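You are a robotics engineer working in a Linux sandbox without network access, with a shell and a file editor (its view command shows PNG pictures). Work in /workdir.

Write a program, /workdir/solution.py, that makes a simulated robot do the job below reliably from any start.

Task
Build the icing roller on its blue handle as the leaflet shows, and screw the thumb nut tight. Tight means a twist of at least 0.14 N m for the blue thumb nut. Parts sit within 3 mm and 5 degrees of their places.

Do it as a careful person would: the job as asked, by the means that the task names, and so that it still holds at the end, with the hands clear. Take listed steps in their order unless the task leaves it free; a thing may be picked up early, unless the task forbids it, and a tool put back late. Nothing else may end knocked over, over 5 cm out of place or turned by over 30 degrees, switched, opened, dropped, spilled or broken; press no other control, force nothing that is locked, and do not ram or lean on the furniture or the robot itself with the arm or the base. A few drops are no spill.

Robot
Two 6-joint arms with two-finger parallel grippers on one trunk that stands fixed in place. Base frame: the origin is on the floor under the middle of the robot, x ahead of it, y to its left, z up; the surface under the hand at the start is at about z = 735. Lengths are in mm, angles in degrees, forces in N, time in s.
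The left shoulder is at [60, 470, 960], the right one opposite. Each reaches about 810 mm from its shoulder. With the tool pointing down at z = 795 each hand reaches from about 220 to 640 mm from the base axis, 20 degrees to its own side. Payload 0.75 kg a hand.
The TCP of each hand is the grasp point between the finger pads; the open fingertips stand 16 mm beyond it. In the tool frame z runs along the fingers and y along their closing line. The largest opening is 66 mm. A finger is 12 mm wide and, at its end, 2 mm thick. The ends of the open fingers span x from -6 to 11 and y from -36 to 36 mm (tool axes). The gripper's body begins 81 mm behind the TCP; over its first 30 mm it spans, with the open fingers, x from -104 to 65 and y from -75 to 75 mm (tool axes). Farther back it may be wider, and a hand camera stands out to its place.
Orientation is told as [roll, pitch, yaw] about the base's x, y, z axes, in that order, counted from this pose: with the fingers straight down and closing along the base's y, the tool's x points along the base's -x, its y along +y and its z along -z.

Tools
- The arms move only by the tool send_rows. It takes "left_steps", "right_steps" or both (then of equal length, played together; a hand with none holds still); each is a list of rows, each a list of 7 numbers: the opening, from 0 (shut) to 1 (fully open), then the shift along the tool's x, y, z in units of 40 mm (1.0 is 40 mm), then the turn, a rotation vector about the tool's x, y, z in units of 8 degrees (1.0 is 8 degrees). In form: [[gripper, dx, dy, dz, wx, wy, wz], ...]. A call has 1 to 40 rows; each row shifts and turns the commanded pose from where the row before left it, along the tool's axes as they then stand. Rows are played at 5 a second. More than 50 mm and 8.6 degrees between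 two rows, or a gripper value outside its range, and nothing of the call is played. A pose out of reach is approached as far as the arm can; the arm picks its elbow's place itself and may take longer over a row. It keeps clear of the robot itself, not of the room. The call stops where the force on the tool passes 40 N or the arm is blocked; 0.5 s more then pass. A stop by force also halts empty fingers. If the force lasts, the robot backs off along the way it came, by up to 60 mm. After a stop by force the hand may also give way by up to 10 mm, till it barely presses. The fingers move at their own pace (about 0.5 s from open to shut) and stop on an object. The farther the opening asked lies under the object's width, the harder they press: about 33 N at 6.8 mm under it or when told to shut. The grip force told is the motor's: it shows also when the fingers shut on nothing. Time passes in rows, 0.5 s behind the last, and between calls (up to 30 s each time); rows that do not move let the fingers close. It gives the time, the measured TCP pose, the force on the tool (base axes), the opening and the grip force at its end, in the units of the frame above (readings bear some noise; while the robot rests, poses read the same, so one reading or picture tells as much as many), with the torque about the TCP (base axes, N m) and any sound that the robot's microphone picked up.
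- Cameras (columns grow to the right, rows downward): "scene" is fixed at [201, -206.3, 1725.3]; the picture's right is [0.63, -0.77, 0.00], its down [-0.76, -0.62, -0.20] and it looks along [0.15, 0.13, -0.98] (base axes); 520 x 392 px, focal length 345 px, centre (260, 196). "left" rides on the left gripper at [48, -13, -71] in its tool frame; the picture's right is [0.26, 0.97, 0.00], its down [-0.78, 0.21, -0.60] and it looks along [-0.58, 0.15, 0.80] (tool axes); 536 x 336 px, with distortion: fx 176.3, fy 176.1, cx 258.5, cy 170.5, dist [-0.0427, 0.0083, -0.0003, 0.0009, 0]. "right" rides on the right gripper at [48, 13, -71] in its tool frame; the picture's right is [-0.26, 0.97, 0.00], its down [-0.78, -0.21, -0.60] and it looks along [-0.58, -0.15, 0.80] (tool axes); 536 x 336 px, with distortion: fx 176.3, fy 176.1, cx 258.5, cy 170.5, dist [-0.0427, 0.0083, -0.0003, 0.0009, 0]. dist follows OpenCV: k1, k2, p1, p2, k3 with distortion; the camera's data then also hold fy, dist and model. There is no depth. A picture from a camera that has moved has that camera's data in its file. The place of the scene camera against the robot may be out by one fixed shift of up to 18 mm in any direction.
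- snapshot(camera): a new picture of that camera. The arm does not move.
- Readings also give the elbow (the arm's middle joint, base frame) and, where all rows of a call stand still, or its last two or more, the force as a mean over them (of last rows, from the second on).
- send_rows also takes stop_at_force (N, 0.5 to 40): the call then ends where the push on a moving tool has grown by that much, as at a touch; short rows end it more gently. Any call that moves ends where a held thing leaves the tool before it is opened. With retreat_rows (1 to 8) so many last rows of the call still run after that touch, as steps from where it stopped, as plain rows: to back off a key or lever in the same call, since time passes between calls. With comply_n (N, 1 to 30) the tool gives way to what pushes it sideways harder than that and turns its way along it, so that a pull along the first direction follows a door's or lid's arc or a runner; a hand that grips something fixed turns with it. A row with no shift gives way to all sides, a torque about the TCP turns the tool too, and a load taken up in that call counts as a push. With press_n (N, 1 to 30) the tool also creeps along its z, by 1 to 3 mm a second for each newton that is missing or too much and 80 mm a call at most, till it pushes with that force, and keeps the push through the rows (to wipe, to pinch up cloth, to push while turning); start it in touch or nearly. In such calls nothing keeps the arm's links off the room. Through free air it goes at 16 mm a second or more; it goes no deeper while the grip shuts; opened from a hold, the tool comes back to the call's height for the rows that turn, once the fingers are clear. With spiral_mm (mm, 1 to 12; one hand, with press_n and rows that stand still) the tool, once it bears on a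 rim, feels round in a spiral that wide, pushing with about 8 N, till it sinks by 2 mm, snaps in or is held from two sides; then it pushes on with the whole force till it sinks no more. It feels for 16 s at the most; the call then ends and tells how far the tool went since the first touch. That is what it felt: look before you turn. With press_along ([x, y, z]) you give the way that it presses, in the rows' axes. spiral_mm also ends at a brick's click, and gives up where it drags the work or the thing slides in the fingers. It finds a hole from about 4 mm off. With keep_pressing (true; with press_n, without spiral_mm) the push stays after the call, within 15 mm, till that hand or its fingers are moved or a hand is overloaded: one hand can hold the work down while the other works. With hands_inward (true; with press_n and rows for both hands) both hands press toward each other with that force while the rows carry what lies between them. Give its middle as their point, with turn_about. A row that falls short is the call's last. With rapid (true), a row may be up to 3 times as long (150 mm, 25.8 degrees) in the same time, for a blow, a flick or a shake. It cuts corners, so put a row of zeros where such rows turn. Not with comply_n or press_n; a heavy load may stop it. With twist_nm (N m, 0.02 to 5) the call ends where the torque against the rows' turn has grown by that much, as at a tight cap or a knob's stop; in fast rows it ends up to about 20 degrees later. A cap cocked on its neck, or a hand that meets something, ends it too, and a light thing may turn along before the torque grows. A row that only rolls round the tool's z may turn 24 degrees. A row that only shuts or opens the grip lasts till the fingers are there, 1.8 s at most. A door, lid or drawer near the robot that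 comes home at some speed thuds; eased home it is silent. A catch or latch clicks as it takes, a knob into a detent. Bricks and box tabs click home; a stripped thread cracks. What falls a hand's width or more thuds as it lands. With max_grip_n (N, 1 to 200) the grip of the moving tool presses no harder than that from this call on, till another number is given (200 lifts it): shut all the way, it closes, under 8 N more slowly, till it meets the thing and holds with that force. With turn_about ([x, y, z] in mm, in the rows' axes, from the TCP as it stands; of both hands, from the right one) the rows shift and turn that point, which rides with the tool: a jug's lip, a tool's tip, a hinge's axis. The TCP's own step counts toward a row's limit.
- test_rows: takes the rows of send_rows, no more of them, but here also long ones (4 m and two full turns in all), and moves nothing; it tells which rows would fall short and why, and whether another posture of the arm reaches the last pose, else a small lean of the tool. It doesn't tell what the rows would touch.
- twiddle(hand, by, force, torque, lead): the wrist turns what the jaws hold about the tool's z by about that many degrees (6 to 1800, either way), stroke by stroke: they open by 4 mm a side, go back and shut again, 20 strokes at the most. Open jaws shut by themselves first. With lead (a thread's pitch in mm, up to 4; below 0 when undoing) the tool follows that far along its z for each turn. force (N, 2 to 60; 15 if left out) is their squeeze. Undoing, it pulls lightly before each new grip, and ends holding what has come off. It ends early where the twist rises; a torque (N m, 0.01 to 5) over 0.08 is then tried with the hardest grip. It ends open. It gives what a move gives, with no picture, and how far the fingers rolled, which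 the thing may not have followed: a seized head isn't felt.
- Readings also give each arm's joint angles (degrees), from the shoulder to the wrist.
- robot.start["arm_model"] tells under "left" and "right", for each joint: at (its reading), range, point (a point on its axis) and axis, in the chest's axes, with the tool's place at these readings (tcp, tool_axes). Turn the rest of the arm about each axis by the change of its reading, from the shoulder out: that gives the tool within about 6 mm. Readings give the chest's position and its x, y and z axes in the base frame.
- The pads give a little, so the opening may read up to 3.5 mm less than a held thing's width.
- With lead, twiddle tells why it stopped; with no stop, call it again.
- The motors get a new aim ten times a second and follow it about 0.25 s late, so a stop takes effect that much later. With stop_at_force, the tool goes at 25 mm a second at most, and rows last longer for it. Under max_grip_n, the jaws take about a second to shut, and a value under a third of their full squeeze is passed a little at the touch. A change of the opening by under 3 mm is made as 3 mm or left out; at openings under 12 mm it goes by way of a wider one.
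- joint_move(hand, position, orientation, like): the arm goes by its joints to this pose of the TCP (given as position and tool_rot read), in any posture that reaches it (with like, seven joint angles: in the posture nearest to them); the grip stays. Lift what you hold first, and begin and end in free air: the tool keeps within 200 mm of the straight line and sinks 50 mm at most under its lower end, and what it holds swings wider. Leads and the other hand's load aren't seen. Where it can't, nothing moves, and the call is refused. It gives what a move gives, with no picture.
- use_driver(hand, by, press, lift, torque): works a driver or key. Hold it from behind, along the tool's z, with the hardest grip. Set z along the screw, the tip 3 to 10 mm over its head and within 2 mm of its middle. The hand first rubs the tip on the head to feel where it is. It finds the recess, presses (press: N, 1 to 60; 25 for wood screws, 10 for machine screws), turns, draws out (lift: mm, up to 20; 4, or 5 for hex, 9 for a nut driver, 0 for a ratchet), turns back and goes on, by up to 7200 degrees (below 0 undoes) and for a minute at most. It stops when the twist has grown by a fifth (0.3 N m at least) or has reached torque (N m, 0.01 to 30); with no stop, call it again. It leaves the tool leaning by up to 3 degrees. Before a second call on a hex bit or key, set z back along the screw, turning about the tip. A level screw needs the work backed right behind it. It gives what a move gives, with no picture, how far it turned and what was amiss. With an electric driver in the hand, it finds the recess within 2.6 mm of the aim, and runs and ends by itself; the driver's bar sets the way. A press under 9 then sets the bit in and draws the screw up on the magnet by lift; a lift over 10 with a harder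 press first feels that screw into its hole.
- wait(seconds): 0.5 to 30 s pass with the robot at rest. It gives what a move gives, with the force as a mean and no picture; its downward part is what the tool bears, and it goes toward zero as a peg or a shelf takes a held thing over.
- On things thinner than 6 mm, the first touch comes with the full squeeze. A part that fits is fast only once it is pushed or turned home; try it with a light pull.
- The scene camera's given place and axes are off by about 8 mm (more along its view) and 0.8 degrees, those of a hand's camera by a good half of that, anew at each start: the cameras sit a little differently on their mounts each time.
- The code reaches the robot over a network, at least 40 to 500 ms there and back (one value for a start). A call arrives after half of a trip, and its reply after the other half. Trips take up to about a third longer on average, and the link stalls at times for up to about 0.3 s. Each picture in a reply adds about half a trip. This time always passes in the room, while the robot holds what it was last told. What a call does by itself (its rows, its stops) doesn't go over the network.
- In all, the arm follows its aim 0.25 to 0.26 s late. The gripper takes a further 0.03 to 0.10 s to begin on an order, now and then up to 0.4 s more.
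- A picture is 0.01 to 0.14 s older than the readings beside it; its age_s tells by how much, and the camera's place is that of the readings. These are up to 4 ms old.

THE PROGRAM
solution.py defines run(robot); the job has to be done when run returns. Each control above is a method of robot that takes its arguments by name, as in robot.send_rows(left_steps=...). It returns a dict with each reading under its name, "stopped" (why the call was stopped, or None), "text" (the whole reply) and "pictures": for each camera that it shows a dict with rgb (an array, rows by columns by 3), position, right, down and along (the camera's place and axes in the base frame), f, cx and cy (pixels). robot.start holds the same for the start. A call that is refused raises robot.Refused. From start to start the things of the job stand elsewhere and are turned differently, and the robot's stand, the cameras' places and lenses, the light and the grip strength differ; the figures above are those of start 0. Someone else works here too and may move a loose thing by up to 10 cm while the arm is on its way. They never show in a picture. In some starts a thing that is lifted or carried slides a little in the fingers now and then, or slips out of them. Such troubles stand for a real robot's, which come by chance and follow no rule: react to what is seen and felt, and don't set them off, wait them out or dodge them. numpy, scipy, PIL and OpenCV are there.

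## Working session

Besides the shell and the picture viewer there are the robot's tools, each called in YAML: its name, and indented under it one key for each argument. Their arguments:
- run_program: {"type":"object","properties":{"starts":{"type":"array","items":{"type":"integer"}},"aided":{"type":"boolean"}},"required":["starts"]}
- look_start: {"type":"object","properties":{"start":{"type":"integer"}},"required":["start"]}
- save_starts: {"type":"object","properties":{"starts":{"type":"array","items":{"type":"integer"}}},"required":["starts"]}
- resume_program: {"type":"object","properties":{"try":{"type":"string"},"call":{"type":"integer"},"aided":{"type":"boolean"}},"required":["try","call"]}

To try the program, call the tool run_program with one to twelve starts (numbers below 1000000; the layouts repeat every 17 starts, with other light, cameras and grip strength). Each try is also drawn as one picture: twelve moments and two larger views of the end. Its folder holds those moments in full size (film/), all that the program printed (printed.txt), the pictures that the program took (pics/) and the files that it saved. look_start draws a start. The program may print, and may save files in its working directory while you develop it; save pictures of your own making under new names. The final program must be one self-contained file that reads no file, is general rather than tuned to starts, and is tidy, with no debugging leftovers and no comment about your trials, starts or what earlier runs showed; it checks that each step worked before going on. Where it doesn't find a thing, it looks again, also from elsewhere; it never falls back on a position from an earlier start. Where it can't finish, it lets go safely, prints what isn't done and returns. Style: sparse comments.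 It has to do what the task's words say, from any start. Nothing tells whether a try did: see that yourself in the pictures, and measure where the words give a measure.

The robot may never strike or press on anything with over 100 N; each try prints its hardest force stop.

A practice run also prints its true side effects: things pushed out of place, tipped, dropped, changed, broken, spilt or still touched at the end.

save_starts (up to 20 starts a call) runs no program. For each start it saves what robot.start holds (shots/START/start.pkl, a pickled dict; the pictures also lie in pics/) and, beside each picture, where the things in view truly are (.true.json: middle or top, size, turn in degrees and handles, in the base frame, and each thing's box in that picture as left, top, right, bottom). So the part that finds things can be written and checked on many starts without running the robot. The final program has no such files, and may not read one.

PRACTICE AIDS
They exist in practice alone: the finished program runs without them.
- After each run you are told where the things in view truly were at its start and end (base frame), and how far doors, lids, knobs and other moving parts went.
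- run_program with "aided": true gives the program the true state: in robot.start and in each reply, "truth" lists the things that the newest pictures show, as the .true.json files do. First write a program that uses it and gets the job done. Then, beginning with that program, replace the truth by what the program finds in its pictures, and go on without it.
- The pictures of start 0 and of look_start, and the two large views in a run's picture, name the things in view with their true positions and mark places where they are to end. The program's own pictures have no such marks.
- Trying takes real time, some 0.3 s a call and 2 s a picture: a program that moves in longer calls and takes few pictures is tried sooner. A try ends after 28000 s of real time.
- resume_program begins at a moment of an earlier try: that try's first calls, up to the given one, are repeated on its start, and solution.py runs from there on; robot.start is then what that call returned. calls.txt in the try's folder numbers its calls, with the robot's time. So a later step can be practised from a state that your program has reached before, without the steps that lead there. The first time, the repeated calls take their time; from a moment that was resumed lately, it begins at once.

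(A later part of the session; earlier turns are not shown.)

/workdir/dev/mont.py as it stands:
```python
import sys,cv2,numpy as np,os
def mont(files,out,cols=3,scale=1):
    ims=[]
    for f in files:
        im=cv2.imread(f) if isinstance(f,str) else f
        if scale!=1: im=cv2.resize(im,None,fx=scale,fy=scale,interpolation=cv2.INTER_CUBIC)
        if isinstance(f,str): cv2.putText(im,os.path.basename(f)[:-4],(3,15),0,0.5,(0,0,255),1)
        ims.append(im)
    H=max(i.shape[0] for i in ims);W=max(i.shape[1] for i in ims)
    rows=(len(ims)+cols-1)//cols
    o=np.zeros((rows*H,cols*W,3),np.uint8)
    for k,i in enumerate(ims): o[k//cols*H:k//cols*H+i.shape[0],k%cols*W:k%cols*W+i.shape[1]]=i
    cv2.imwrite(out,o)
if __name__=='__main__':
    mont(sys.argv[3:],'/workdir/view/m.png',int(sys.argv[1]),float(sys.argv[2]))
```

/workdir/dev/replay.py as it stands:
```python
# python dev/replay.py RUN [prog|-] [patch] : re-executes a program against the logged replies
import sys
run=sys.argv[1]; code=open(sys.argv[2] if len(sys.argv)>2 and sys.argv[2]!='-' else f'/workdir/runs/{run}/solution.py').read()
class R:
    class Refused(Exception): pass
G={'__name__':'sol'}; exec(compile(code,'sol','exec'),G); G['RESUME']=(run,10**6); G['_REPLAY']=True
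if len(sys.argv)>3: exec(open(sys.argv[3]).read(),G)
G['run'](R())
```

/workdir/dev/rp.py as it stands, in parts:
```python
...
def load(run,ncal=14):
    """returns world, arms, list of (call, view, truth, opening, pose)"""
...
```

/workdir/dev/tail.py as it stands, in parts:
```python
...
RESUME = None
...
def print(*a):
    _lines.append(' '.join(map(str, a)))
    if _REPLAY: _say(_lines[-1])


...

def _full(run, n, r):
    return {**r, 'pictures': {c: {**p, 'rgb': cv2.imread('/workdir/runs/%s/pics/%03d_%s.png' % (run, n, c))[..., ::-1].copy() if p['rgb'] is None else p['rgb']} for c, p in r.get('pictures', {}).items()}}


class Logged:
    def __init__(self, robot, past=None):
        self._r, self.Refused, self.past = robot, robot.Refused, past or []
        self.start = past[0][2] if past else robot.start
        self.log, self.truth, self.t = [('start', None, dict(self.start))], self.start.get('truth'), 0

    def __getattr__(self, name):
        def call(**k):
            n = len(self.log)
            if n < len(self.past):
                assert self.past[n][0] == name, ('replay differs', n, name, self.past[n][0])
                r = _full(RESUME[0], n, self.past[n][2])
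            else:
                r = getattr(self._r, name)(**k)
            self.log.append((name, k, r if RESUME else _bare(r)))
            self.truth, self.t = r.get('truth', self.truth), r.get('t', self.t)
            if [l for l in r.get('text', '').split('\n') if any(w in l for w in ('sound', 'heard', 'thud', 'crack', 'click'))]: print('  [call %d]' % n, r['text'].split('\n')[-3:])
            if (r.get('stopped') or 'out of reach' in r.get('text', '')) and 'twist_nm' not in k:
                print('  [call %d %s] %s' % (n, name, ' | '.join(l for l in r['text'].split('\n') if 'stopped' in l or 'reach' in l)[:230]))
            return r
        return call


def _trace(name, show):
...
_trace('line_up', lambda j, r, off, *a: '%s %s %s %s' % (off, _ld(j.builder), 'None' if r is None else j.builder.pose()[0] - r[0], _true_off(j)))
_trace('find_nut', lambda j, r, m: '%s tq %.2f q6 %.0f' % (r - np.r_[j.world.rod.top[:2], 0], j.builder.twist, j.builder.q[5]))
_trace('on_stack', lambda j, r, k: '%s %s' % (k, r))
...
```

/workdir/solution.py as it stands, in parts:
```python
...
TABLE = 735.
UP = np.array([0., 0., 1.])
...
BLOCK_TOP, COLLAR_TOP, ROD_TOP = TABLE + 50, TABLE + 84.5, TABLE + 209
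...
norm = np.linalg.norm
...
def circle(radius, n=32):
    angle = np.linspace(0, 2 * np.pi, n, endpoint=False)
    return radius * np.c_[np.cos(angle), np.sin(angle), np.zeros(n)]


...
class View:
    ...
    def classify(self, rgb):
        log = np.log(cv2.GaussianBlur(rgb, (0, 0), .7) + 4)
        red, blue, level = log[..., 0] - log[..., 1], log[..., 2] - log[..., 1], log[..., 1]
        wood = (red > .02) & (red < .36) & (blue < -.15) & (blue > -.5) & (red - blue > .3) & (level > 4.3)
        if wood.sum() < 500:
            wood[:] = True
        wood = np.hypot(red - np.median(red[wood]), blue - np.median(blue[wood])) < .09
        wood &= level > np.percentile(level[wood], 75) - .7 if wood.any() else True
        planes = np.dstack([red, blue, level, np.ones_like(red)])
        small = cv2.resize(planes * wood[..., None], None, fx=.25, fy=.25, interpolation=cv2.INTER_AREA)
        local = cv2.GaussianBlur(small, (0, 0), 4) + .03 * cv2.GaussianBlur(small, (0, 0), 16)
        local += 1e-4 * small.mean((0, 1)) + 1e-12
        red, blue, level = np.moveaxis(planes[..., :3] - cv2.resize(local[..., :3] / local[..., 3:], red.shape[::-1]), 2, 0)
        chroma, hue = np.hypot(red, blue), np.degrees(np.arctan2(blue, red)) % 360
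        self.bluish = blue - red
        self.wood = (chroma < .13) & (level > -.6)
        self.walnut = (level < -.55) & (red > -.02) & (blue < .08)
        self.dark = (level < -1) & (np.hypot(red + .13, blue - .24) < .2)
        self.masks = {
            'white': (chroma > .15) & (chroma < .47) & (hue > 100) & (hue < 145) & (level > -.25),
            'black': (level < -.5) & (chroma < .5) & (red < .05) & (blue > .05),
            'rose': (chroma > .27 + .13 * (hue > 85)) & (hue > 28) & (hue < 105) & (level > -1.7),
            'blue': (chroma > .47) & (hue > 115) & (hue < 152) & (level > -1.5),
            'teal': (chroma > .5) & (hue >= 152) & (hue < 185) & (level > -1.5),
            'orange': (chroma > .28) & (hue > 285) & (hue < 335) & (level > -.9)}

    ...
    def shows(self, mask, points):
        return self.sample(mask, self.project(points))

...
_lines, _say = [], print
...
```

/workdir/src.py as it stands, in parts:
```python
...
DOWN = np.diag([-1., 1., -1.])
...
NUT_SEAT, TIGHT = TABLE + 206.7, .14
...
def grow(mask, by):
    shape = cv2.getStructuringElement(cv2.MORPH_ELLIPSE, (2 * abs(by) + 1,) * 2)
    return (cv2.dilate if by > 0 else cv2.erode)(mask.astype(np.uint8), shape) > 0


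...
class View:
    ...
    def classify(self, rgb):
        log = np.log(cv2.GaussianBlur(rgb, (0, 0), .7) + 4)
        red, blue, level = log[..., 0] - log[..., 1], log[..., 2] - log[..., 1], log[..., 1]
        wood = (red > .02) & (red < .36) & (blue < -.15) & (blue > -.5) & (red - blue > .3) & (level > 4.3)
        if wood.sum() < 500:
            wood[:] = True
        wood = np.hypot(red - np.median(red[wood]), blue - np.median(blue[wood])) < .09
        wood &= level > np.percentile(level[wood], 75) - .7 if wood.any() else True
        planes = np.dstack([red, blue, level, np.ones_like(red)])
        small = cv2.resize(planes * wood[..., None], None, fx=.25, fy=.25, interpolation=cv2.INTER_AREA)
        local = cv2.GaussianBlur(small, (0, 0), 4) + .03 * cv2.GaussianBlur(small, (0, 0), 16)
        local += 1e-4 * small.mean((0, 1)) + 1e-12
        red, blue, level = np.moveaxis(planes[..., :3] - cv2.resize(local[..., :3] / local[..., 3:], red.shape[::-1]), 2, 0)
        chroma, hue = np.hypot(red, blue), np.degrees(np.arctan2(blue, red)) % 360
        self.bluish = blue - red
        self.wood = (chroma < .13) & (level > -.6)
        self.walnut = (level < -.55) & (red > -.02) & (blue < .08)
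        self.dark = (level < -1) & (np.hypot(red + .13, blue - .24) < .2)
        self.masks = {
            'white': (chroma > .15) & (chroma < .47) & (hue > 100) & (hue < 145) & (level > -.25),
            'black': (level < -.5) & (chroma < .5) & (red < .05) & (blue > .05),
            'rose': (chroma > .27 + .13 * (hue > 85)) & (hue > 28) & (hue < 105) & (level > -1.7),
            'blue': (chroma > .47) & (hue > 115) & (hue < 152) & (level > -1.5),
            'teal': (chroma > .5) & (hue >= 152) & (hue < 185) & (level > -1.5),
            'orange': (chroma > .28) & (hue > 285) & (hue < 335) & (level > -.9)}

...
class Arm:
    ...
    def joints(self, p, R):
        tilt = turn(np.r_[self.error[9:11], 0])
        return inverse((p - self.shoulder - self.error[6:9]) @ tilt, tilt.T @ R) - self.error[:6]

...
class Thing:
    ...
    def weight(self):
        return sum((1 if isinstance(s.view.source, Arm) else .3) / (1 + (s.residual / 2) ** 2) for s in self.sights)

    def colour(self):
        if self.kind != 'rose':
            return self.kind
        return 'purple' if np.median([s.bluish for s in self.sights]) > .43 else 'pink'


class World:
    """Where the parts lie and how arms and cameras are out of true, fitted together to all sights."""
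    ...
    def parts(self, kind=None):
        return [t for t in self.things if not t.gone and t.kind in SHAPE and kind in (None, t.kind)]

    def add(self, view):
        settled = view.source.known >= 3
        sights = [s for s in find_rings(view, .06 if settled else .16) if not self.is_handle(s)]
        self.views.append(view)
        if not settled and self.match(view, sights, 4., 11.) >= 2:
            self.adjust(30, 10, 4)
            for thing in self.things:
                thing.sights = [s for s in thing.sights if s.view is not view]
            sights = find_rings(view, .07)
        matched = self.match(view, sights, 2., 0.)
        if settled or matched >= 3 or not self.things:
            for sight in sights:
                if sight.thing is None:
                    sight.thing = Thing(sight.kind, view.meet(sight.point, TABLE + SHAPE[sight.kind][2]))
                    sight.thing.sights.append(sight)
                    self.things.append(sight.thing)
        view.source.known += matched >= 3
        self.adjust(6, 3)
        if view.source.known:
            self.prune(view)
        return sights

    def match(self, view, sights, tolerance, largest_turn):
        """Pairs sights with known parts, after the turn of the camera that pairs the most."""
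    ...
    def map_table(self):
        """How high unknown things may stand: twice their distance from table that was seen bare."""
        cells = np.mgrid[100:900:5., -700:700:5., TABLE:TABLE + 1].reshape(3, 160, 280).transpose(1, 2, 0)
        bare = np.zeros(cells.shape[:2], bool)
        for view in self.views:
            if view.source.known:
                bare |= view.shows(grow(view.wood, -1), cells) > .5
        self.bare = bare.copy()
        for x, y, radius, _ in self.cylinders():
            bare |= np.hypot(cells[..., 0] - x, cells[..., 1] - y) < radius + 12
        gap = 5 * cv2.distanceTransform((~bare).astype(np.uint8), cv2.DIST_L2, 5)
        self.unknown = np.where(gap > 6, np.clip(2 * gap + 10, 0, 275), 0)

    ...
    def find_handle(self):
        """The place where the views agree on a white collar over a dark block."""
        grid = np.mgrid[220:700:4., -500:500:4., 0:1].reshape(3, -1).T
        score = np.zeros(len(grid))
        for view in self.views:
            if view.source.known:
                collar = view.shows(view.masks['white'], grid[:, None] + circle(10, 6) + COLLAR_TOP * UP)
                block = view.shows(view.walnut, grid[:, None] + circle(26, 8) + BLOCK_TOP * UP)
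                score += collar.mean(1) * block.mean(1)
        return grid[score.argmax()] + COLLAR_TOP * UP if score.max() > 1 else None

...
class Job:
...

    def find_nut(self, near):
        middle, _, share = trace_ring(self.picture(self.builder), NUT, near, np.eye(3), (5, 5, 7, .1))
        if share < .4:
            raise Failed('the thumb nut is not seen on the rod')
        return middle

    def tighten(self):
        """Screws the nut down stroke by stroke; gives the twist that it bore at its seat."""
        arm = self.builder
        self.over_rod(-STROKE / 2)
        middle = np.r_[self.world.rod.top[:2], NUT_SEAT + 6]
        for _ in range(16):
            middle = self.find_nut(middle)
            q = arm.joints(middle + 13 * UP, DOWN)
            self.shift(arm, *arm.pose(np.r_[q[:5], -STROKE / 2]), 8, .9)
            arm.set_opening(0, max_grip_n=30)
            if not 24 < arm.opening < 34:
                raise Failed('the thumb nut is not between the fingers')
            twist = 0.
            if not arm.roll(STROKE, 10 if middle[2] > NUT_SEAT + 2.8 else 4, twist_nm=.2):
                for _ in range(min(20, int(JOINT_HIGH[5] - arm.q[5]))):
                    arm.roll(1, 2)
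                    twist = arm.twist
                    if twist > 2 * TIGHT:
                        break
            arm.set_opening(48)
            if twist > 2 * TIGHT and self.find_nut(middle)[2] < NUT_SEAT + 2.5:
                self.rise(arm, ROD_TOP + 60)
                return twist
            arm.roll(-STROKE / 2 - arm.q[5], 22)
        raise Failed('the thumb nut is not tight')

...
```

```bash
cd /workdir; python - <<'E'
t=open('dev/tail.py').read()
i=t.index("def _full"); j=t.index("class Logged")
new='''def _full(run, n, r):
    d = '/workdir/runs/%s/pics/' % run
    files = [f for f in sorted(_os.listdir(d), key=lambda f: int(f.split('_')[0])) if f.endswith('png') and not f.startswith('000')]
    return {**r, 'pictures': {c: {**p, 'rgb': cv2.imread(d + files[n])[..., ::-1].copy() if p['rgb'] is None else p['rgb']} for c, p in r.get('pictures', {}).items()}}


'''
t=t[:i]+new+t[j:]
t=t.replace("_full(RESUME[0], n, self.past[n][2])","_full(RESUME[0], sum(e[0] == 'snapshot' for e in self.log), self.past[n][2])")
open('dev/tail.py','w').write(t)
E
cat src.py dev/tail.py > solution.py
cat > /tmp/patch.py <<'E'
_fh=World.find_handle
def fh(self):
    r=_fh(self); print('H',r,[s.known for s in self.sources],' '.join('%s(%.0f,%.0f)%.1f'%(t.colour()[:3],*t.top[:2],t.weight()) for t in self.parts())); 
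    if len(self.views)>12: raise SystemExit
    return r
World.find_handle=fh
_a=World.add
def ad(self,view):
    S=_a(self,view); print(getattr(view.source,'name','scene'),len(S),sum(s.thing is not None and len(s.thing.sights)>1 for s in S),view.source.known, view.source.error[:6]); return S
World.add=ad
E
export OMP_NUM_THREADS=1; for s in 6 12; do python dev/replay.py 013_start$s solution.py /tmp/patch.py; done
```

```text
scene 10 0 0 [ 0.  -0.  -0.1  0.2  0.  -0. ]
left 3 3 1 [-0.1 -0.6 -0.3  2.7 -0.1 -1.1]
left 2 2 1 [-0.5 -0.1 -0.1  1.9 -1.  -1.9]
left 6 4 2 [-0.6 -0.1 -0.3  1.7 -0.7 -2. ]
left 9 9 3 [-0.6 -0.4 -0.1  1.5 -0.8 -1.8]
right 6 6 1 [-0.3 -0.2 -0.2  0.4 -1.2  3. ]
right 6 6 2 [ 0.3  0.  -0.4 -0.2 -1.8  3.3]
right 9 9 3 [ 0.3 -0.3 -0.3 -0.2 -1.7  3.5]
right 5 5 4 [ 0.5 -0.3 -0.3 -0.3 -1.7  3.7]
H [652.  396.  819.5] [4, 3, 0] whi(357,-275)4.1 whi(492,-74)6.5 bla(278,93)4.0 bla(298,-55)3.2 pur(282,-252)3.4 pin(508,32)3.1 blu(398,-347)2.9 tea(298,-390)3.6 tea(304,277)0.4 ora(477,-268)3.8 pin(445,278)0.5
left 0 0 3 [-0.3 -0.4  0.   1.5 -0.9 -1.8]
left 1 0 3 [-0.3 -0.4  0.1  1.5 -1.  -1.8]
left 1 1 3 [-0.3 -0.4 -0.   1.6 -0.9 -1.8]
left 2 2 3 [-0.4 -0.4  0.4  1.6 -1.2 -1.9]
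scene 9 9 1 [ 9.  -2.8 -4.3  0.3 -0.2  0.2]
left 0 0 3 [-0.4 -0.4  0.4  1.6 -1.2 -1.9]
left 10 9 4 [-0.3  0.1  0.2  1.5 -1.2 -1.9]
left 4 4 5 [-0.3  0.   0.2  1.5 -1.2 -1.9]
right 5 5 5 [ 0.4 -0.3 -0.4 -0.2 -1.6  3.5]
right 3 3 6 [ 0.3 -0.2 -0.4 -0.1 -1.6  3.4]
right 8 6 7 [ 0.3 -0.2 -0.2 -0.1 -1.8  3.4]
H [652.  392.  819.5] [7, 5, 1] whi(357,-275)8.1 whi(491,-73)10.9 bla(277,92)5.0 bla(298,-55)4.7 pur(281,-251)5.9 pin(507,32)6.5 blu(397,-346)5.9 tea(298,-389)6.1 tea(303,276)0.4 ora(476,-267)6.2 pin(444,277)0.5 bla(421,-118)0.9 blu(420,-116)0.8
scene 9 0 0 [-0.  -0.   6.1  0.1 -0.1 -0. ]
left 3 3 1 [ 0.3 -0.3 -0.6  1.8  0.6 -1.6]
left 2 1 1 [ 0.  -0.7 -0.9  2.4  1.7 -2.4]
left 6 6 2 [ 0.1  0.1 -0.5  1.   0.1 -1.7]
left 7 7 3 [-0.2  0.1 -0.4  1.1  0.1 -2.1]
right 6 5 1 [-0.1 -0.  -0.2 -0.6  0.1  2.2]
right 5 5 2 [-0.2 -0.1 -0.2 -0.8  0.   2. ]
right 9 9 3 [ 0.4  0.  -0.4 -0.9  0.3  2.8]
right 7 7 4 [ 0.4 -0.4  0.2 -0.9 -0.   2.8]
H [644.  392.  819.5] [4, 3, 0] whi(335,-401)4.0 whi(461,22)4.8 bla(423,-75)2.7 pin(229,-18)4.1 pur(381,-240)4.8 blu(302,-17)5.8 tea(301,274)0.4 tea(457,-373)4.5 ora(469,-270)4.1 bla(314,-143)3.5
left 0 0 3 [-0.5  0.1 -0.4  1.2  0.2 -2.2]
left 0 0 3 [-0.5  0.1 -0.4  1.2  0.2 -2.2]
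left 1 1 3 [-0.5  0.1 -0.5  1.2  0.3 -2.2]
left 2 2 3 [-0.5  0.1 -0.4  1.2  0.2 -2.2]
scene 8 8 1 [-11.2  -3.7   7.8  -0.4   0.7   0.5]
left 0 0 3 [-0.5  0.1 -0.4  1.2  0.2 -2.2]
left 9 8 4 [-0.6  0.3 -0.4  1.2  0.1 -2.2]
left 5 5 5 [-0.6  0.4 -0.6  1.2  0.2 -2.2]
right 4 4 5 [ 0.2 -0.3 -0.  -0.8  0.1  2.6]
right 5 5 6 [ 0.3 -0.5  0.3 -0.9 -0.1  2.7]
right 8 7 7 [ 0.3 -0.4  0.  -0.9  0.1  2.7]
H [648.  384.  819.5] [7, 5, 1] whi(336,-402)7.8 whi(462,22)10.9 bla(424,-76)4.8 pin(229,-18)6.0 pur(382,-240)6.7 blu(303,-17)10.2 tea(301,273)0.4 tea(458,-374)7.3 ora(471,-270)6.9 bla(315,-144)5.3 bla(414,-121)0.9
```

```bash
cd /workdir; cat > /tmp/patch.py <<'E'
def fh(self):
    grid = np.mgrid[220:700:4., -500:500:4., 0:1].reshape(3, -1).T
    A=np.zeros(len(grid));B=A.copy();C=A.copy()
    for view in self.views:
        collar = view.shows(view.masks['white'], grid[:, None] + circle(10, 6) + COLLAR_TOP * UP).mean(1)
        block = view.shows(view.walnut, grid[:, None] + circle(26, 8) + BLOCK_TOP * UP).mean(1)
        wood = view.shows(view.wood, grid[:, None] + circle(70, 12) + (TABLE+25) * UP).mean(1)
        if view.source.known: A+=collar*block; B+=collar*block*wood
        C+=collar*block*wood*(view.source.known>0)*(wood>.35)
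    for S in (A,B,C):
        i=S.argmax(); far=norm(grid-grid[i],axis=1)>60; k=(S*far).argmax(); print('   ',grid[i][:2],'%.2f'%S[i],grid[k][:2],'%.2f'%S[k])
    raise SystemExit
World.find_handle=fh
E
export OMP_NUM_THREADS=1; for s in 6 12 0 3 10; do echo $s; python dev/replay.py 013_start$s solution.py /tmp/patch.py; done;  python dev/replay.py 011_start8 solution.py /tmp/patch.py
```

```text
6
    [652. 396.] 1.34 [ 396. -144.] 1.30
    [ 400. -144.] 1.17 [608. 412.] 0.44
    [ 400. -144.] 1.17 [608. 412.] 0.44
12
    [644. 392.] 1.62 [ 384. -148.] 1.12
    [ 388. -148.] 0.84 [604. 408.] 0.41
    [ 388. -148.] 0.84 [604. 408.] 0.41
0
    [ 436. -156.] 1.63 [696. 392.] 1.28
    [ 436. -156.] 1.35 [656. 404.] 0.37
    [ 436. -156.] 1.35 [656. 404.] 0.37
3
    [ 440. -144.] 1.50 [696. 396.] 1.44
    [ 436. -148.] 1.20 [652. 412.] 0.42
    [ 436. -148.] 1.20 [652. 412.] 0.42
10
    [ 488. -152.] 2.30 [692. 380.] 0.47
    [ 488. -152.] 1.63 [ 428. -168.] 0.22
    [ 488. -152.] 1.63 [ 428. -168.] 0.22
    [416. 200.] 1.59 [268.  24.] 0.28
    [416. 200.] 1.34 [368. 156.] 0.22
    [416. 200.] 1.34 [368. 156.] 0.22
```

```bash
cd /workdir; cat > /tmp/patch.py <<'E'
def fh(self):
    H={'6':(396,-148),'12':(390,-150),'0':(439,-152),'3':(440,-149),'10':(490,-151)}[RESUME[0].split('start')[1]]
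    g=np.r_[H,0]
    for view in self.views:
        collar = view.shows(view.masks['white'], g + circle(10, 6) + COLLAR_TOP * UP).mean()
        block = view.shows(view.walnut, g + circle(26, 8) + BLOCK_TOP * UP).mean()
        wood = view.shows(view.wood, g + circle(70, 12) + (TABLE+25) * UP).mean()
        _say('(%.1f %.1f %.1f)'%(collar,block,wood),end=' ')
    _say(); raise SystemExit
World.find_handle=fh
E
export OMP_NUM_THREADS=1; for s in 6 12 0 3 10; do python dev/replay.py 013_start$s solution.py /tmp/patch.py; done; P=runs/013_start12/pics; F=$(ls $P/*.png | sed -n '4,12p'); python dev/mont.py 3 .9 $F
```

```text
(0.9 0.0 1.0) (0.0 0.1 0.4) (0.0 0.0 0.0) (1.0 0.6 0.9) (1.0 0.5 0.9) (0.8 0.0 1.0) (1.0 0.0 1.0) (0.5 0.0 0.8) (0.8 0.0 1.0) 
(0.9 0.0 0.8) (0.0 0.1 0.5) (0.0 0.0 0.0) (1.0 0.5 0.8) (1.0 0.4 0.8) (1.0 0.0 0.7) (1.0 0.0 0.8) (0.0 0.0 0.8) (0.8 0.0 0.8) 
(1.0 0.0 1.0) (0.8 0.3 0.6) (0.0 0.0 0.0) (1.0 0.6 0.9) (1.0 0.6 0.9) (0.0 0.0 0.8) (1.0 0.0 1.0) (0.4 0.2 0.7) (1.0 0.0 1.0) 
(1.0 0.0 1.0) (0.3 0.5 0.3) (0.0 0.0 0.0) (1.0 0.6 0.8) (1.0 0.6 0.9) (0.0 0.0 0.7) (0.9 0.0 0.8) (0.0 0.0 0.6) (0.9 0.0 1.0) 
(1.0 0.0 0.8) (1.0 0.5 0.5) (0.0 0.0 0.0) (1.0 0.6 0.8) (1.0 0.6 0.6) (0.0 0.0 0.5) (1.0 0.1 0.8) (0.3 0.5 0.5) (1.0 0.0 0.8) 
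```

View /workdir/view/m.png

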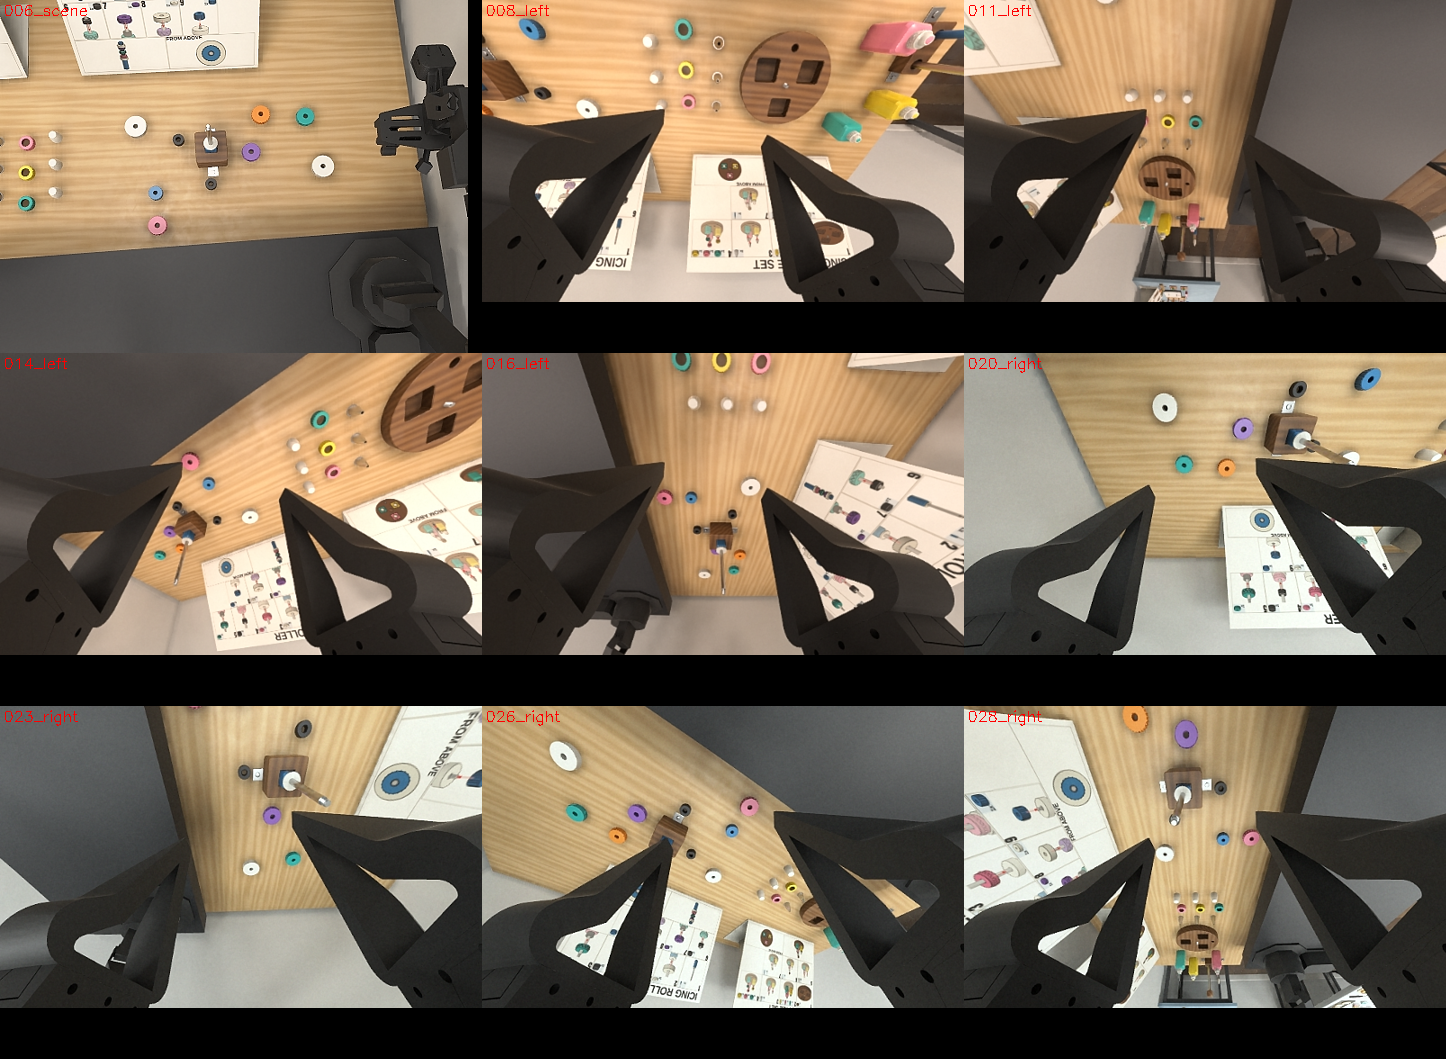

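```bash
cd /workdir; sed 's/^        self.bluish = blue - red/        self.bluish = blue - red; self.P = (red, blue, level)/' solution.py > /tmp/s2.py; cat > /tmp/patch.py <<'E'
def fh(self):
    H={'6':(396,-148),'12':(390,-150),'0':(439,-152),'3':(440,-149),'10':(490,-151),'8':(417,204)}[RESUME[0].split('start')[1]]
    g=np.r_[H,0]
    for k in (0,3,4,6,8):
        view=self.views[k]
        _say('(%.2f %.2f %.1f)'%tuple(np.median(view.shows(P, g + circle(26, 16) + BLOCK_TOP * UP)) for P in view.P),end=' ')
    _say(); raise SystemExit
World.find_handle=fh
E
export OMP_NUM_THREADS=1; for s in 6 12 0 3 10; do python dev/replay.py 013_start$s /tmp/s2.py /tmp/patch.py; done;  python dev/replay.py 011_start8 /tmp/s2.py /tmp/patch.py
```

```text
(0.05 0.08 -0.4) (0.10 0.01 -0.6) (0.10 0.02 -0.6) (0.04 0.08 -0.3) (0.01 0.11 -0.4) 
(0.04 0.09 -0.4) (0.10 0.01 -0.6) (0.11 0.00 -0.6) (0.05 0.07 -0.3) (0.02 0.11 -0.4) 
(0.02 0.10 -0.4) (0.10 0.00 -0.6) (0.11 -0.00 -0.6) (0.04 0.05 -0.3) (0.01 0.12 -0.3) 
(0.04 0.08 -0.5) (0.10 0.01 -0.7) (0.10 0.00 -0.6) (0.05 0.06 -0.4) (0.00 0.11 -0.3) 
(0.06 0.07 -0.5) (0.10 0.03 -0.7) (0.11 -0.00 -0.6) (0.08 0.05 -0.4) (0.05 0.08 -0.4) 
(0.02 0.10 -0.4) (0.07 0.03 -0.5) (0.01 0.12 -0.3) (0.00 0.00 0.0) (0.09 0.03 -0.6) 
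```

```bash
cd /workdir; python - <<'E'
s=open('src.py').read()
def rep(a,b):
    global s
    assert s.count(a)==1,(s.count(a),a)
    s=s.replace(a,b)
rep("self.walnut = (level < -.55) & (red > -.02) & (blue < .08)","self.walnut = (level < -.2) & (red > -.04) & (blue < .18) & (red + blue > .06)")
rep("""        matched = self.match(view, sights, 2., 0.)
        if settled or matched >= 3 or not self.things:
""","""        matched = self.match(view, sights, 2., 0.) if self.things else len(sights)
        if settled or matched >= 3:
""")
rep("bare |= view.shows(grow(view.wood, -1), cells) > .5","bare |= view.shows(grow(view.wood & ~view.walnut, -1), cells) > .5")
rep('''        """The place where the views agree on a white collar over a dark block."""''','''        """The place where the views agree on a white collar over a dark block on bare table."""''')
rep("""                score += collar.mean(1) * block.mean(1)
""","""                table = view.shows(view.wood & ~view.walnut, grid[:, None] + circle(70, 12) + TABLE * UP)
                score += collar.mean(1) * block.mean(1) * table.mean(1)
""")
rep("if score.max() > 1 else None","if score.max() > 1.2 else None")
rep("""            middle = self.find_nut(middle)
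            q = arm.joints(middle + 13 * UP, DOWN)
""","""            middle[2] = self.nut_height(middle)
            q = arm.joints(middle + 13 * UP, DOWN)
""")
rep("self.find_nut(middle)[2] < NUT_SEAT + 2.5","self.nut_height(middle) < NUT_SEAT + 3")
rep("def find_nut(self, near):","def nut_height(self, near):")
rep("""is not seen on the rod')
        return middle
""","""is not seen on the rod')
        return middle[2]
""")
open('src.py','w').write(s)
t=open('dev/tail.py').read()
t=t.replace("""_trace('find_nut', lambda j, r, m: '%s tq %.2f q6 %.0f' % (r - np.r_[j.world.rod.top[:2], 0], j""","""_trace('nut_height', lambda j, r, m: '%.1f tq %.2f q6 %.0f' % (r, j""")
open('dev/tail.py','w').write(t)
E
cat src.py dev/tail.py > solution.py
sed 's/^        return grid\[score.argmax()\] + COLLAR.*/        i=score.argmax(); far=norm(grid-grid[i],axis=1)>60; k=(score*far).argmax(); print("   ",grid[i][:2],"%.2f"%score[i],grid[k][:2],"%.2f"%score[k]); raise SystemExit/' solution.py > /tmp/s2.py
export OMP_NUM_THREADS=1; for s in 6 12 0 3 10; do python dev/replay.py 013_start$s /tmp/s2.py; done;  python dev/replay.py 011_start8 /tmp/s2.py; cat runs/013_start10/trace.txt runs/013_start3/trace.txt | grep -v on_stack | cut -c1-150
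```

```text
    [ 392. -152.] 4.22 [636. 404.] 0.73
    [ 392. -148.] 3.46 [636. 392.] 0.68
    [ 444. -152.] 4.12 [688. 392.] 0.68
    [ 440. -144.] 3.55 [688. 396.] 0.68
    [ 492. -152.] 3.15 [232. -20.] 0.26
    [416. 200.] 4.13 [312. -36.] 0.25
  30 t  64 find_rod right [ 490.8 -152.7  819.5] res [0.1 1.2 0.8 1. ] parts whi8 whi7 bla7 bla9 pur4 pin6 blu6 tea0 tea5 ora6 pin0
  38 t  80 pick white right [369.5  85.1] True held [ 2.7 -0.  12.5] lean -16.2 op 48.2
  42 t  87 line_up (0, 0) held [ 2.2  0.  12.4] lean -16.2 op 48.2 [ 0.1 -0.3  5.2] true off [-1. -1.  5.]
  62 t 119 pick pink right [547.3 -74.6] True held [ 1.6 -0.  14.6] lean -12.2 op 43.4
  68 t 127 line_up (0, 0) held [ 1.1 -0.1 15.7] lean -12.2 op 43.4 [ 0.1 -0.7  4.4] true off [-1. -1.  5.]
  87 t 160 pick black right [ 407.7 -108.8] True held [ 2.4 -0.  11.8] lean 4.0 op 24.6
  96 t 174 line_up (0, 0) held [ 2.1  0.2 11.1] lean 4.0 op 24.6 [ 0.5 -0.9  3.6] true off [ 0. -1.  3.]
  99 t 177 line_up (0, 0) held [ 2.1  0.2 11.1] lean 4.0 op 24.6 [ 0.3 -0.9  5.3] true off [ 0. -1.  5.]
 103 t 183 line_up (2, 0) held [ 2.1  0.2 11.2] lean 4.0 op 24.6 [0.4 1.4 6.3] true off [2. 1. 6.]
 126 t 221 pick teal right [ 614.9 -376.3] True held [ 1.5 -0.  12.4] lean -0.0 op 42.0
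 135 t 234 line_up (0, 0) held [ 0.7  0.4 12.1] lean 0.0 op 41.7 [ 0.2 -0.1  5.3] true off [0. 0. 6.]
 155 t 268 pick black right [338.9 -25.1] True held [ 1.1  0.  12.5] lean 0.1 op 24.4
 162 t 278 line_up (0, 0) held [ 0.6  0.2 12.2] lean 0.1 op 24.4 [-0.2 -0.6  4.7] true off [-1. -1.  5.]
 186 t 316 pick purple right [ 363.7 -368.3] True held [ 2.  -0.  13.3] lean -0.4 op 42.6
 193 t 326 line_up (0, 0) held [ 2.2  0.3 13.7] lean -0.4 op 42.3 [ 0.3 -0.5  4.9] true off [ 0. -1.  5.]
 214 t 359 pick white right [ 446.  -449.9] True held [ 2.1 -0.  12.2] lean -0.0 op 48.2
 223 t 372 line_up (0, 0) held [ 1.5  0.1 12.6] lean 0.1 op 47.9 [-0.3 -1.3  5.1] true off [-1. -1.  5.]
 240 t 402 pick blue right [ 530.1 -212.6] True held [ 1.  -0.  14.5] lean -0.0 op 30.0
 250 t 421 line_up (0, 0) held [ 0.8  0.2 13.7] lean -0.0 op 30.0 [ 0.7 -0.4  7.5] true off [0. 0. 8.]
 263 t 451 find_nut [  1.1   0.3 949.2] tq -0.01 q6 -146
 270 t 468 find_nut [  0.6  -0.4 948.9] tq -0.04 q6 -145
 276 t 483 find_nut [  0.9  -0.3 947.8] tq 0.00 q6 -145
 284 t 500 find_nut [  0.3   0.1 946.2] tq -0.03 q6 -145
 294 t 520 find_nut [  0.4  -0.4 945.7] tq -0.04 q6 -145
 305 t 541 find_nut [  0.3  -0.4 944.6] tq -0.07 q6 -145
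 312 t 558 find_nut [  0.2  -0.1 943.1] tq -0.05 q6 -145
 320 t 584 find_nut [  0.2  -0.1 942.5] tq -0.02 q6 -145
 333 t 602 find_nut [ -0.1   0.3 941.6] tq 0.01 q6 -98
The roller is built; the thumb nut bore 0.30 N m.
  30 t  74 find_rod right [ 440.6 -147.5  819.5] res [0.7 0.4 0.9 0.2] parts whi9 whi7 bla4 bla6 pur6 pin7 blu8 tea1 tea6 ora6
  39 t  94 pick white right [297.  -77.3] True held [ 2.1 -0.  13.3] lean -0.1 op 47.6
  48 t 108 line_up (0, 0) held [ 2.2  0.3 12.7] lean -0.0 op 47.6 [ 0.8 -0.4  5.2] true off [2. 0. 5.]
  72 t 151 pick pink right [594.8 -59.6] True held [ 1.   0.  14.3] lean -27.9 op 42.8
  81 t 165 line_up (0, 0) held [ 0.5  0.  14.1] lean -27.8 op 42.8 [-0.5 -0.3  4.6] true off [-1. -1.  5.]
 104 t 208 pick black right [530.3 -53.1] True held [ 1.1  0.  14.1] lean -16.0 op 25.0
 119 t 229 line_up (0, 0) held [ 0.9 -0.  14.4] lean -15.9 op 25.0 [ 0.4 -0.1  5.4] true off [0. 0. 6.]
 139 t 267 pick teal right [ 552.8 -200.2] True held [ 2.8 -0.  12.7] lean -0.2 op 43.0
 145 t 276 line_up (0, 0) held [ 2.4  0.2 12.7] lean -0.2 op 43.0 [-0.1  0.2  4.1] true off [0. 0. 4.]
 166 t 318 pick black right [259.8  53.9] True held [ 0.9 -0.  13.4] lean -0.1 op 25.0
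 175 t 332 line_up (0, 0) held [ 0.9  0.  13. ] lean -0.1 op 25.0 [-0.8  0.   4.5] true off [-1.  0.  5.]
 190 t 355 line_up (0, 0) held [ 0.9  0.1 13. ] lean -0.1 op 25.0 [ 0.1 -0.7  6. ] true off [1. 0. 6.]
 214 t 397 pick purple right [445.7  18.1] True held [ 1.8 -0.  12.3] lean -12.2 op 43.0
 222 t 410 line_up (0, 0) held [ 1.8  0.1 12.1] lean -11.1 op 43.0 [0.  0.4 4.8] true off [0. 0. 5.]
 240 t 443 pick white right [ 404.6 -336. ] True held [ 1.8  0.  12.8] lean 0.2 op 47.8
 245 t 452 line_up (0, 0) held [ 1.7  0.2 13.2] lean 0.3 op 47.8 [-0.2 -0.3  5.1] true off [0. 0. 5.]
 265 t 488 pick blue right [384.  -36.4] True held [ 1.1  0.  13.1] lean 0.1 op 30.0
 270 t 499 line_up (0, 0) held [ 0.8  0.1 12.6] lean 0.1 op 30.0 [-0.1  0.1  4.3] true off [0. 0. 4.]
 283 t 532 find_nut [ -0.   -0.3 948.9] tq -0.06 q6 -146
 289 t 549 find_nut [  0.9  -0.7 949.6] tq -0.04 q6 -144
 295 t 566 find_nut [  1.2  -0.5 948.5] tq 0.02 q6 -144
 303 t 586 find_nut [  1.5   0.  947.6] tq -0.02 q6 -145
 310 t 603 find_nut [  1.3  -0.6 946.1] tq -0.03 q6 -145
 317 t 621 find_nut [  1.8  -0.4 946.3] tq -0.04 q6 -144
 324 t 638 find_nut [  2.   -0.6 945.5] tq -0.01 q6 -145
 348 t 676 find_nut [ -1.8  -0.7 943.6] tq -0.03 q6 17
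The roller is built; the thumb nut bore 0.33 N m.
```

```bash
cd /workdir; cat > dev/calls.py <<'E'
import pickle,sys,numpy as np
L=pickle.load(open('/workdir/runs/%s/log.pkl'%sys.argv[1],'rb'))
for i in range(int(sys.argv[2]),min(len(L),int(sys.argv[3])+1)):
    n,k,r=L[i]
    if n=='snapshot': print(i,'snap',k['camera']); continue
    h=k.get('hand') or ('left' if 'left_steps' in k else 'right')
    print(i,n[:4],h[0],len(k.get(h+'_steps',[])),'t%.0f'%r['t'],r[h+'_position'],r[h+'_ft_force'],'op',r[h+'_opening'],'tq',r[h+'_wrist_torque'][2],(r['stopped'] or '')[:90])
E
python dev/calls.py 013_start10 95 113;  python dev/calls.py 013_start3 174 198
```

```text
95 send r 3 t174 [493.5, -154.1, 967.1] [14.6, 9.5, 2.2] op 24.6 tq 0.02 
96 snap right
97 send r 4 t176 [493.1, -154.0, 967.1] [-8.9, -5.4, -4.2] op 24.6 tq 0.0 
98 send r 3 t177 [493.5, -153.7, 968.8] [4.8, 1.9, -0.6] op 24.6 tq 0.0 
99 snap right
100 send r 6 t180 [493.7, -152.4, 963.6] [12.7, 7.9, 3.5] op 24.6 tq 0.05 
101 send r 4 t181 [494.6, -152.5, 967.3] [-22.5, -14.5, -8.5] op 24.6 tq 0.02 
102 send r 3 t183 [495.4, -151.9, 969.9] [4.4, 3.7, 0.0] op 24.6 tq -0.02 
103 snap right
104 send r 6 t185 [495.0, -152.9, 964.9] [-12.6, -7.5, -7.3] op 24.4 tq -0.03 
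105 send r 4 t187 [495.4, -152.4, 961.9] [5.3, 3.6, 0.2] op 24.4 tq -0.06 
106 send r 4 t188 [494.6, -153.0, 958.8] [-8.1, -5.6, -4.9] op 24.4 tq -0.01 
107 send r 4 t190 [494.5, -152.7, 953.4] [-11.7, -8.4, -7.5] op 24.4 tq 0.0 
108 send r 4 t191 [494.9, -152.8, 945.7] [12.6, 8.1, 0.3] op 24.4 tq 0.0 
109 send r 3 t192 [495.4, -152.5, 944.2] [15.4, 8.6, 3.3] op 24.4 tq 0.0 
110 send r 5 t194 [495.9, -151.6, 941.4] [-5.4, -3.7, -2.3] op 24.4 tq 0.01 
111 send r 7 t196 [495.4, -152.4, 912.4] [16.6, 10.7, 1.6] op 24.4 tq 0.06 
112 send r 8 t198 [494.7, -153.0, 878.3] [13.8, 9.0, 0.5] op 24.4 tq 0.01 
113 send r 1 t200 [494.9, -153.5, 878.3] [11.8, 8.2, -0.8] op 49.6 tq -0.01 
174 send r 3 t332 [441.4, -150.4, 967.7] [11.5, 8.7, 1.9] op 25.0 tq 0.0 
175 snap right
176 send r 4 t334 [439.9, -152.3, 959.3] [-6.8, -5.2, -6.6] op 25.0 tq -0.02 
177 send r 3 t336 [442.1, -151.2, 961.7] [-8.7, -6.8, -6.1] op 25.0 tq -0.02 
178 send r 4 t338 [440.9, -152.1, 959.0] [-10.8, -9.1, -6.9] op 25.0 tq 0.01 
179 send r 4 t339 [442.7, -150.3, 954.3] [6.0, 4.6, 0.4] op 25.0 tq 0.04 
180 send r 4 t341 [441.8, -150.7, 950.1] [-2.1, -1.6, -2.5] op 25.0 tq 0.03 
181 send r 5 t343 [441.7, -150.6, 948.5] [-12.8, -10.9, -5.4] op 25.0 tq 0.0 
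182 send r 7 t345 [442.1, -149.7, 972.5] [-11.5, -10.1, -7.5] op 25.0 tq 0.01 
183 snap right
184 send r 3 t347 [442.8, -149.7, 970.1] [-1.2, -2.1, -2.3] op 25.0 tq 0.01 
185 send r 3 t349 [440.9, -150.9, 967.2] [-3.2, -2.8, -4.6] op 25.0 tq 0.01 
186 send r 3 t350 [441.2, -151.0, 969.3] [4.0, 3.6, -0.4] op 25.0 tq 0.03 
187 send r 3 t352 [442.2, -149.5, 969.4] [1.3, 0.6, -2.2] op 25.0 tq 0.03 
188 send r 3 t353 [442.1, -150.3, 969.4] [-7.3, -6.4, -5.3] op 25.0 tq -0.08 
189 send r 3 t355 [442.3, -151.1, 969.2] [-8.1, -6.6, -6.3] op 25.0 tq 0.01 
190 snap right
191 send r 5 t358 [440.9, -150.9, 961.6] [-6.2, -4.2, -5.4] op 25.0 tq -0.01 
192 send r 3 t359 [442.2, -151.0, 960.1] [11.8, 10.8, 4.5] op 25.0 tq -0.05 
193 send r 3 t360 [441.8, -150.8, 958.6] [11.9, 10.3, 3.5] op 25.0 tq -0.02 
194 send r 4 t362 [440.2, -151.0, 953.3] [-6.3, -6.9, -6.1] op 25.0 tq 0.06 
195 send r 4 t364 [440.6, -150.1, 950.4] [-2.0, -1.5, -2.6] op 25.0 tq -0.05 
196 send r 5 t366 [441.8, -150.1, 943.8] [-5.0, -3.8, -5.2] op 25.0 tq 0.01 
197 send r 5 t368 [440.6, -150.9, 935.9] [2.0, 1.2, -0.4] op 25.0 tq 0.01 
198 send r 6 t370 [440.8, -151.7, 913.9] [-9.6, -8.2, -4.7] op 25.0 tq -0.04 
```

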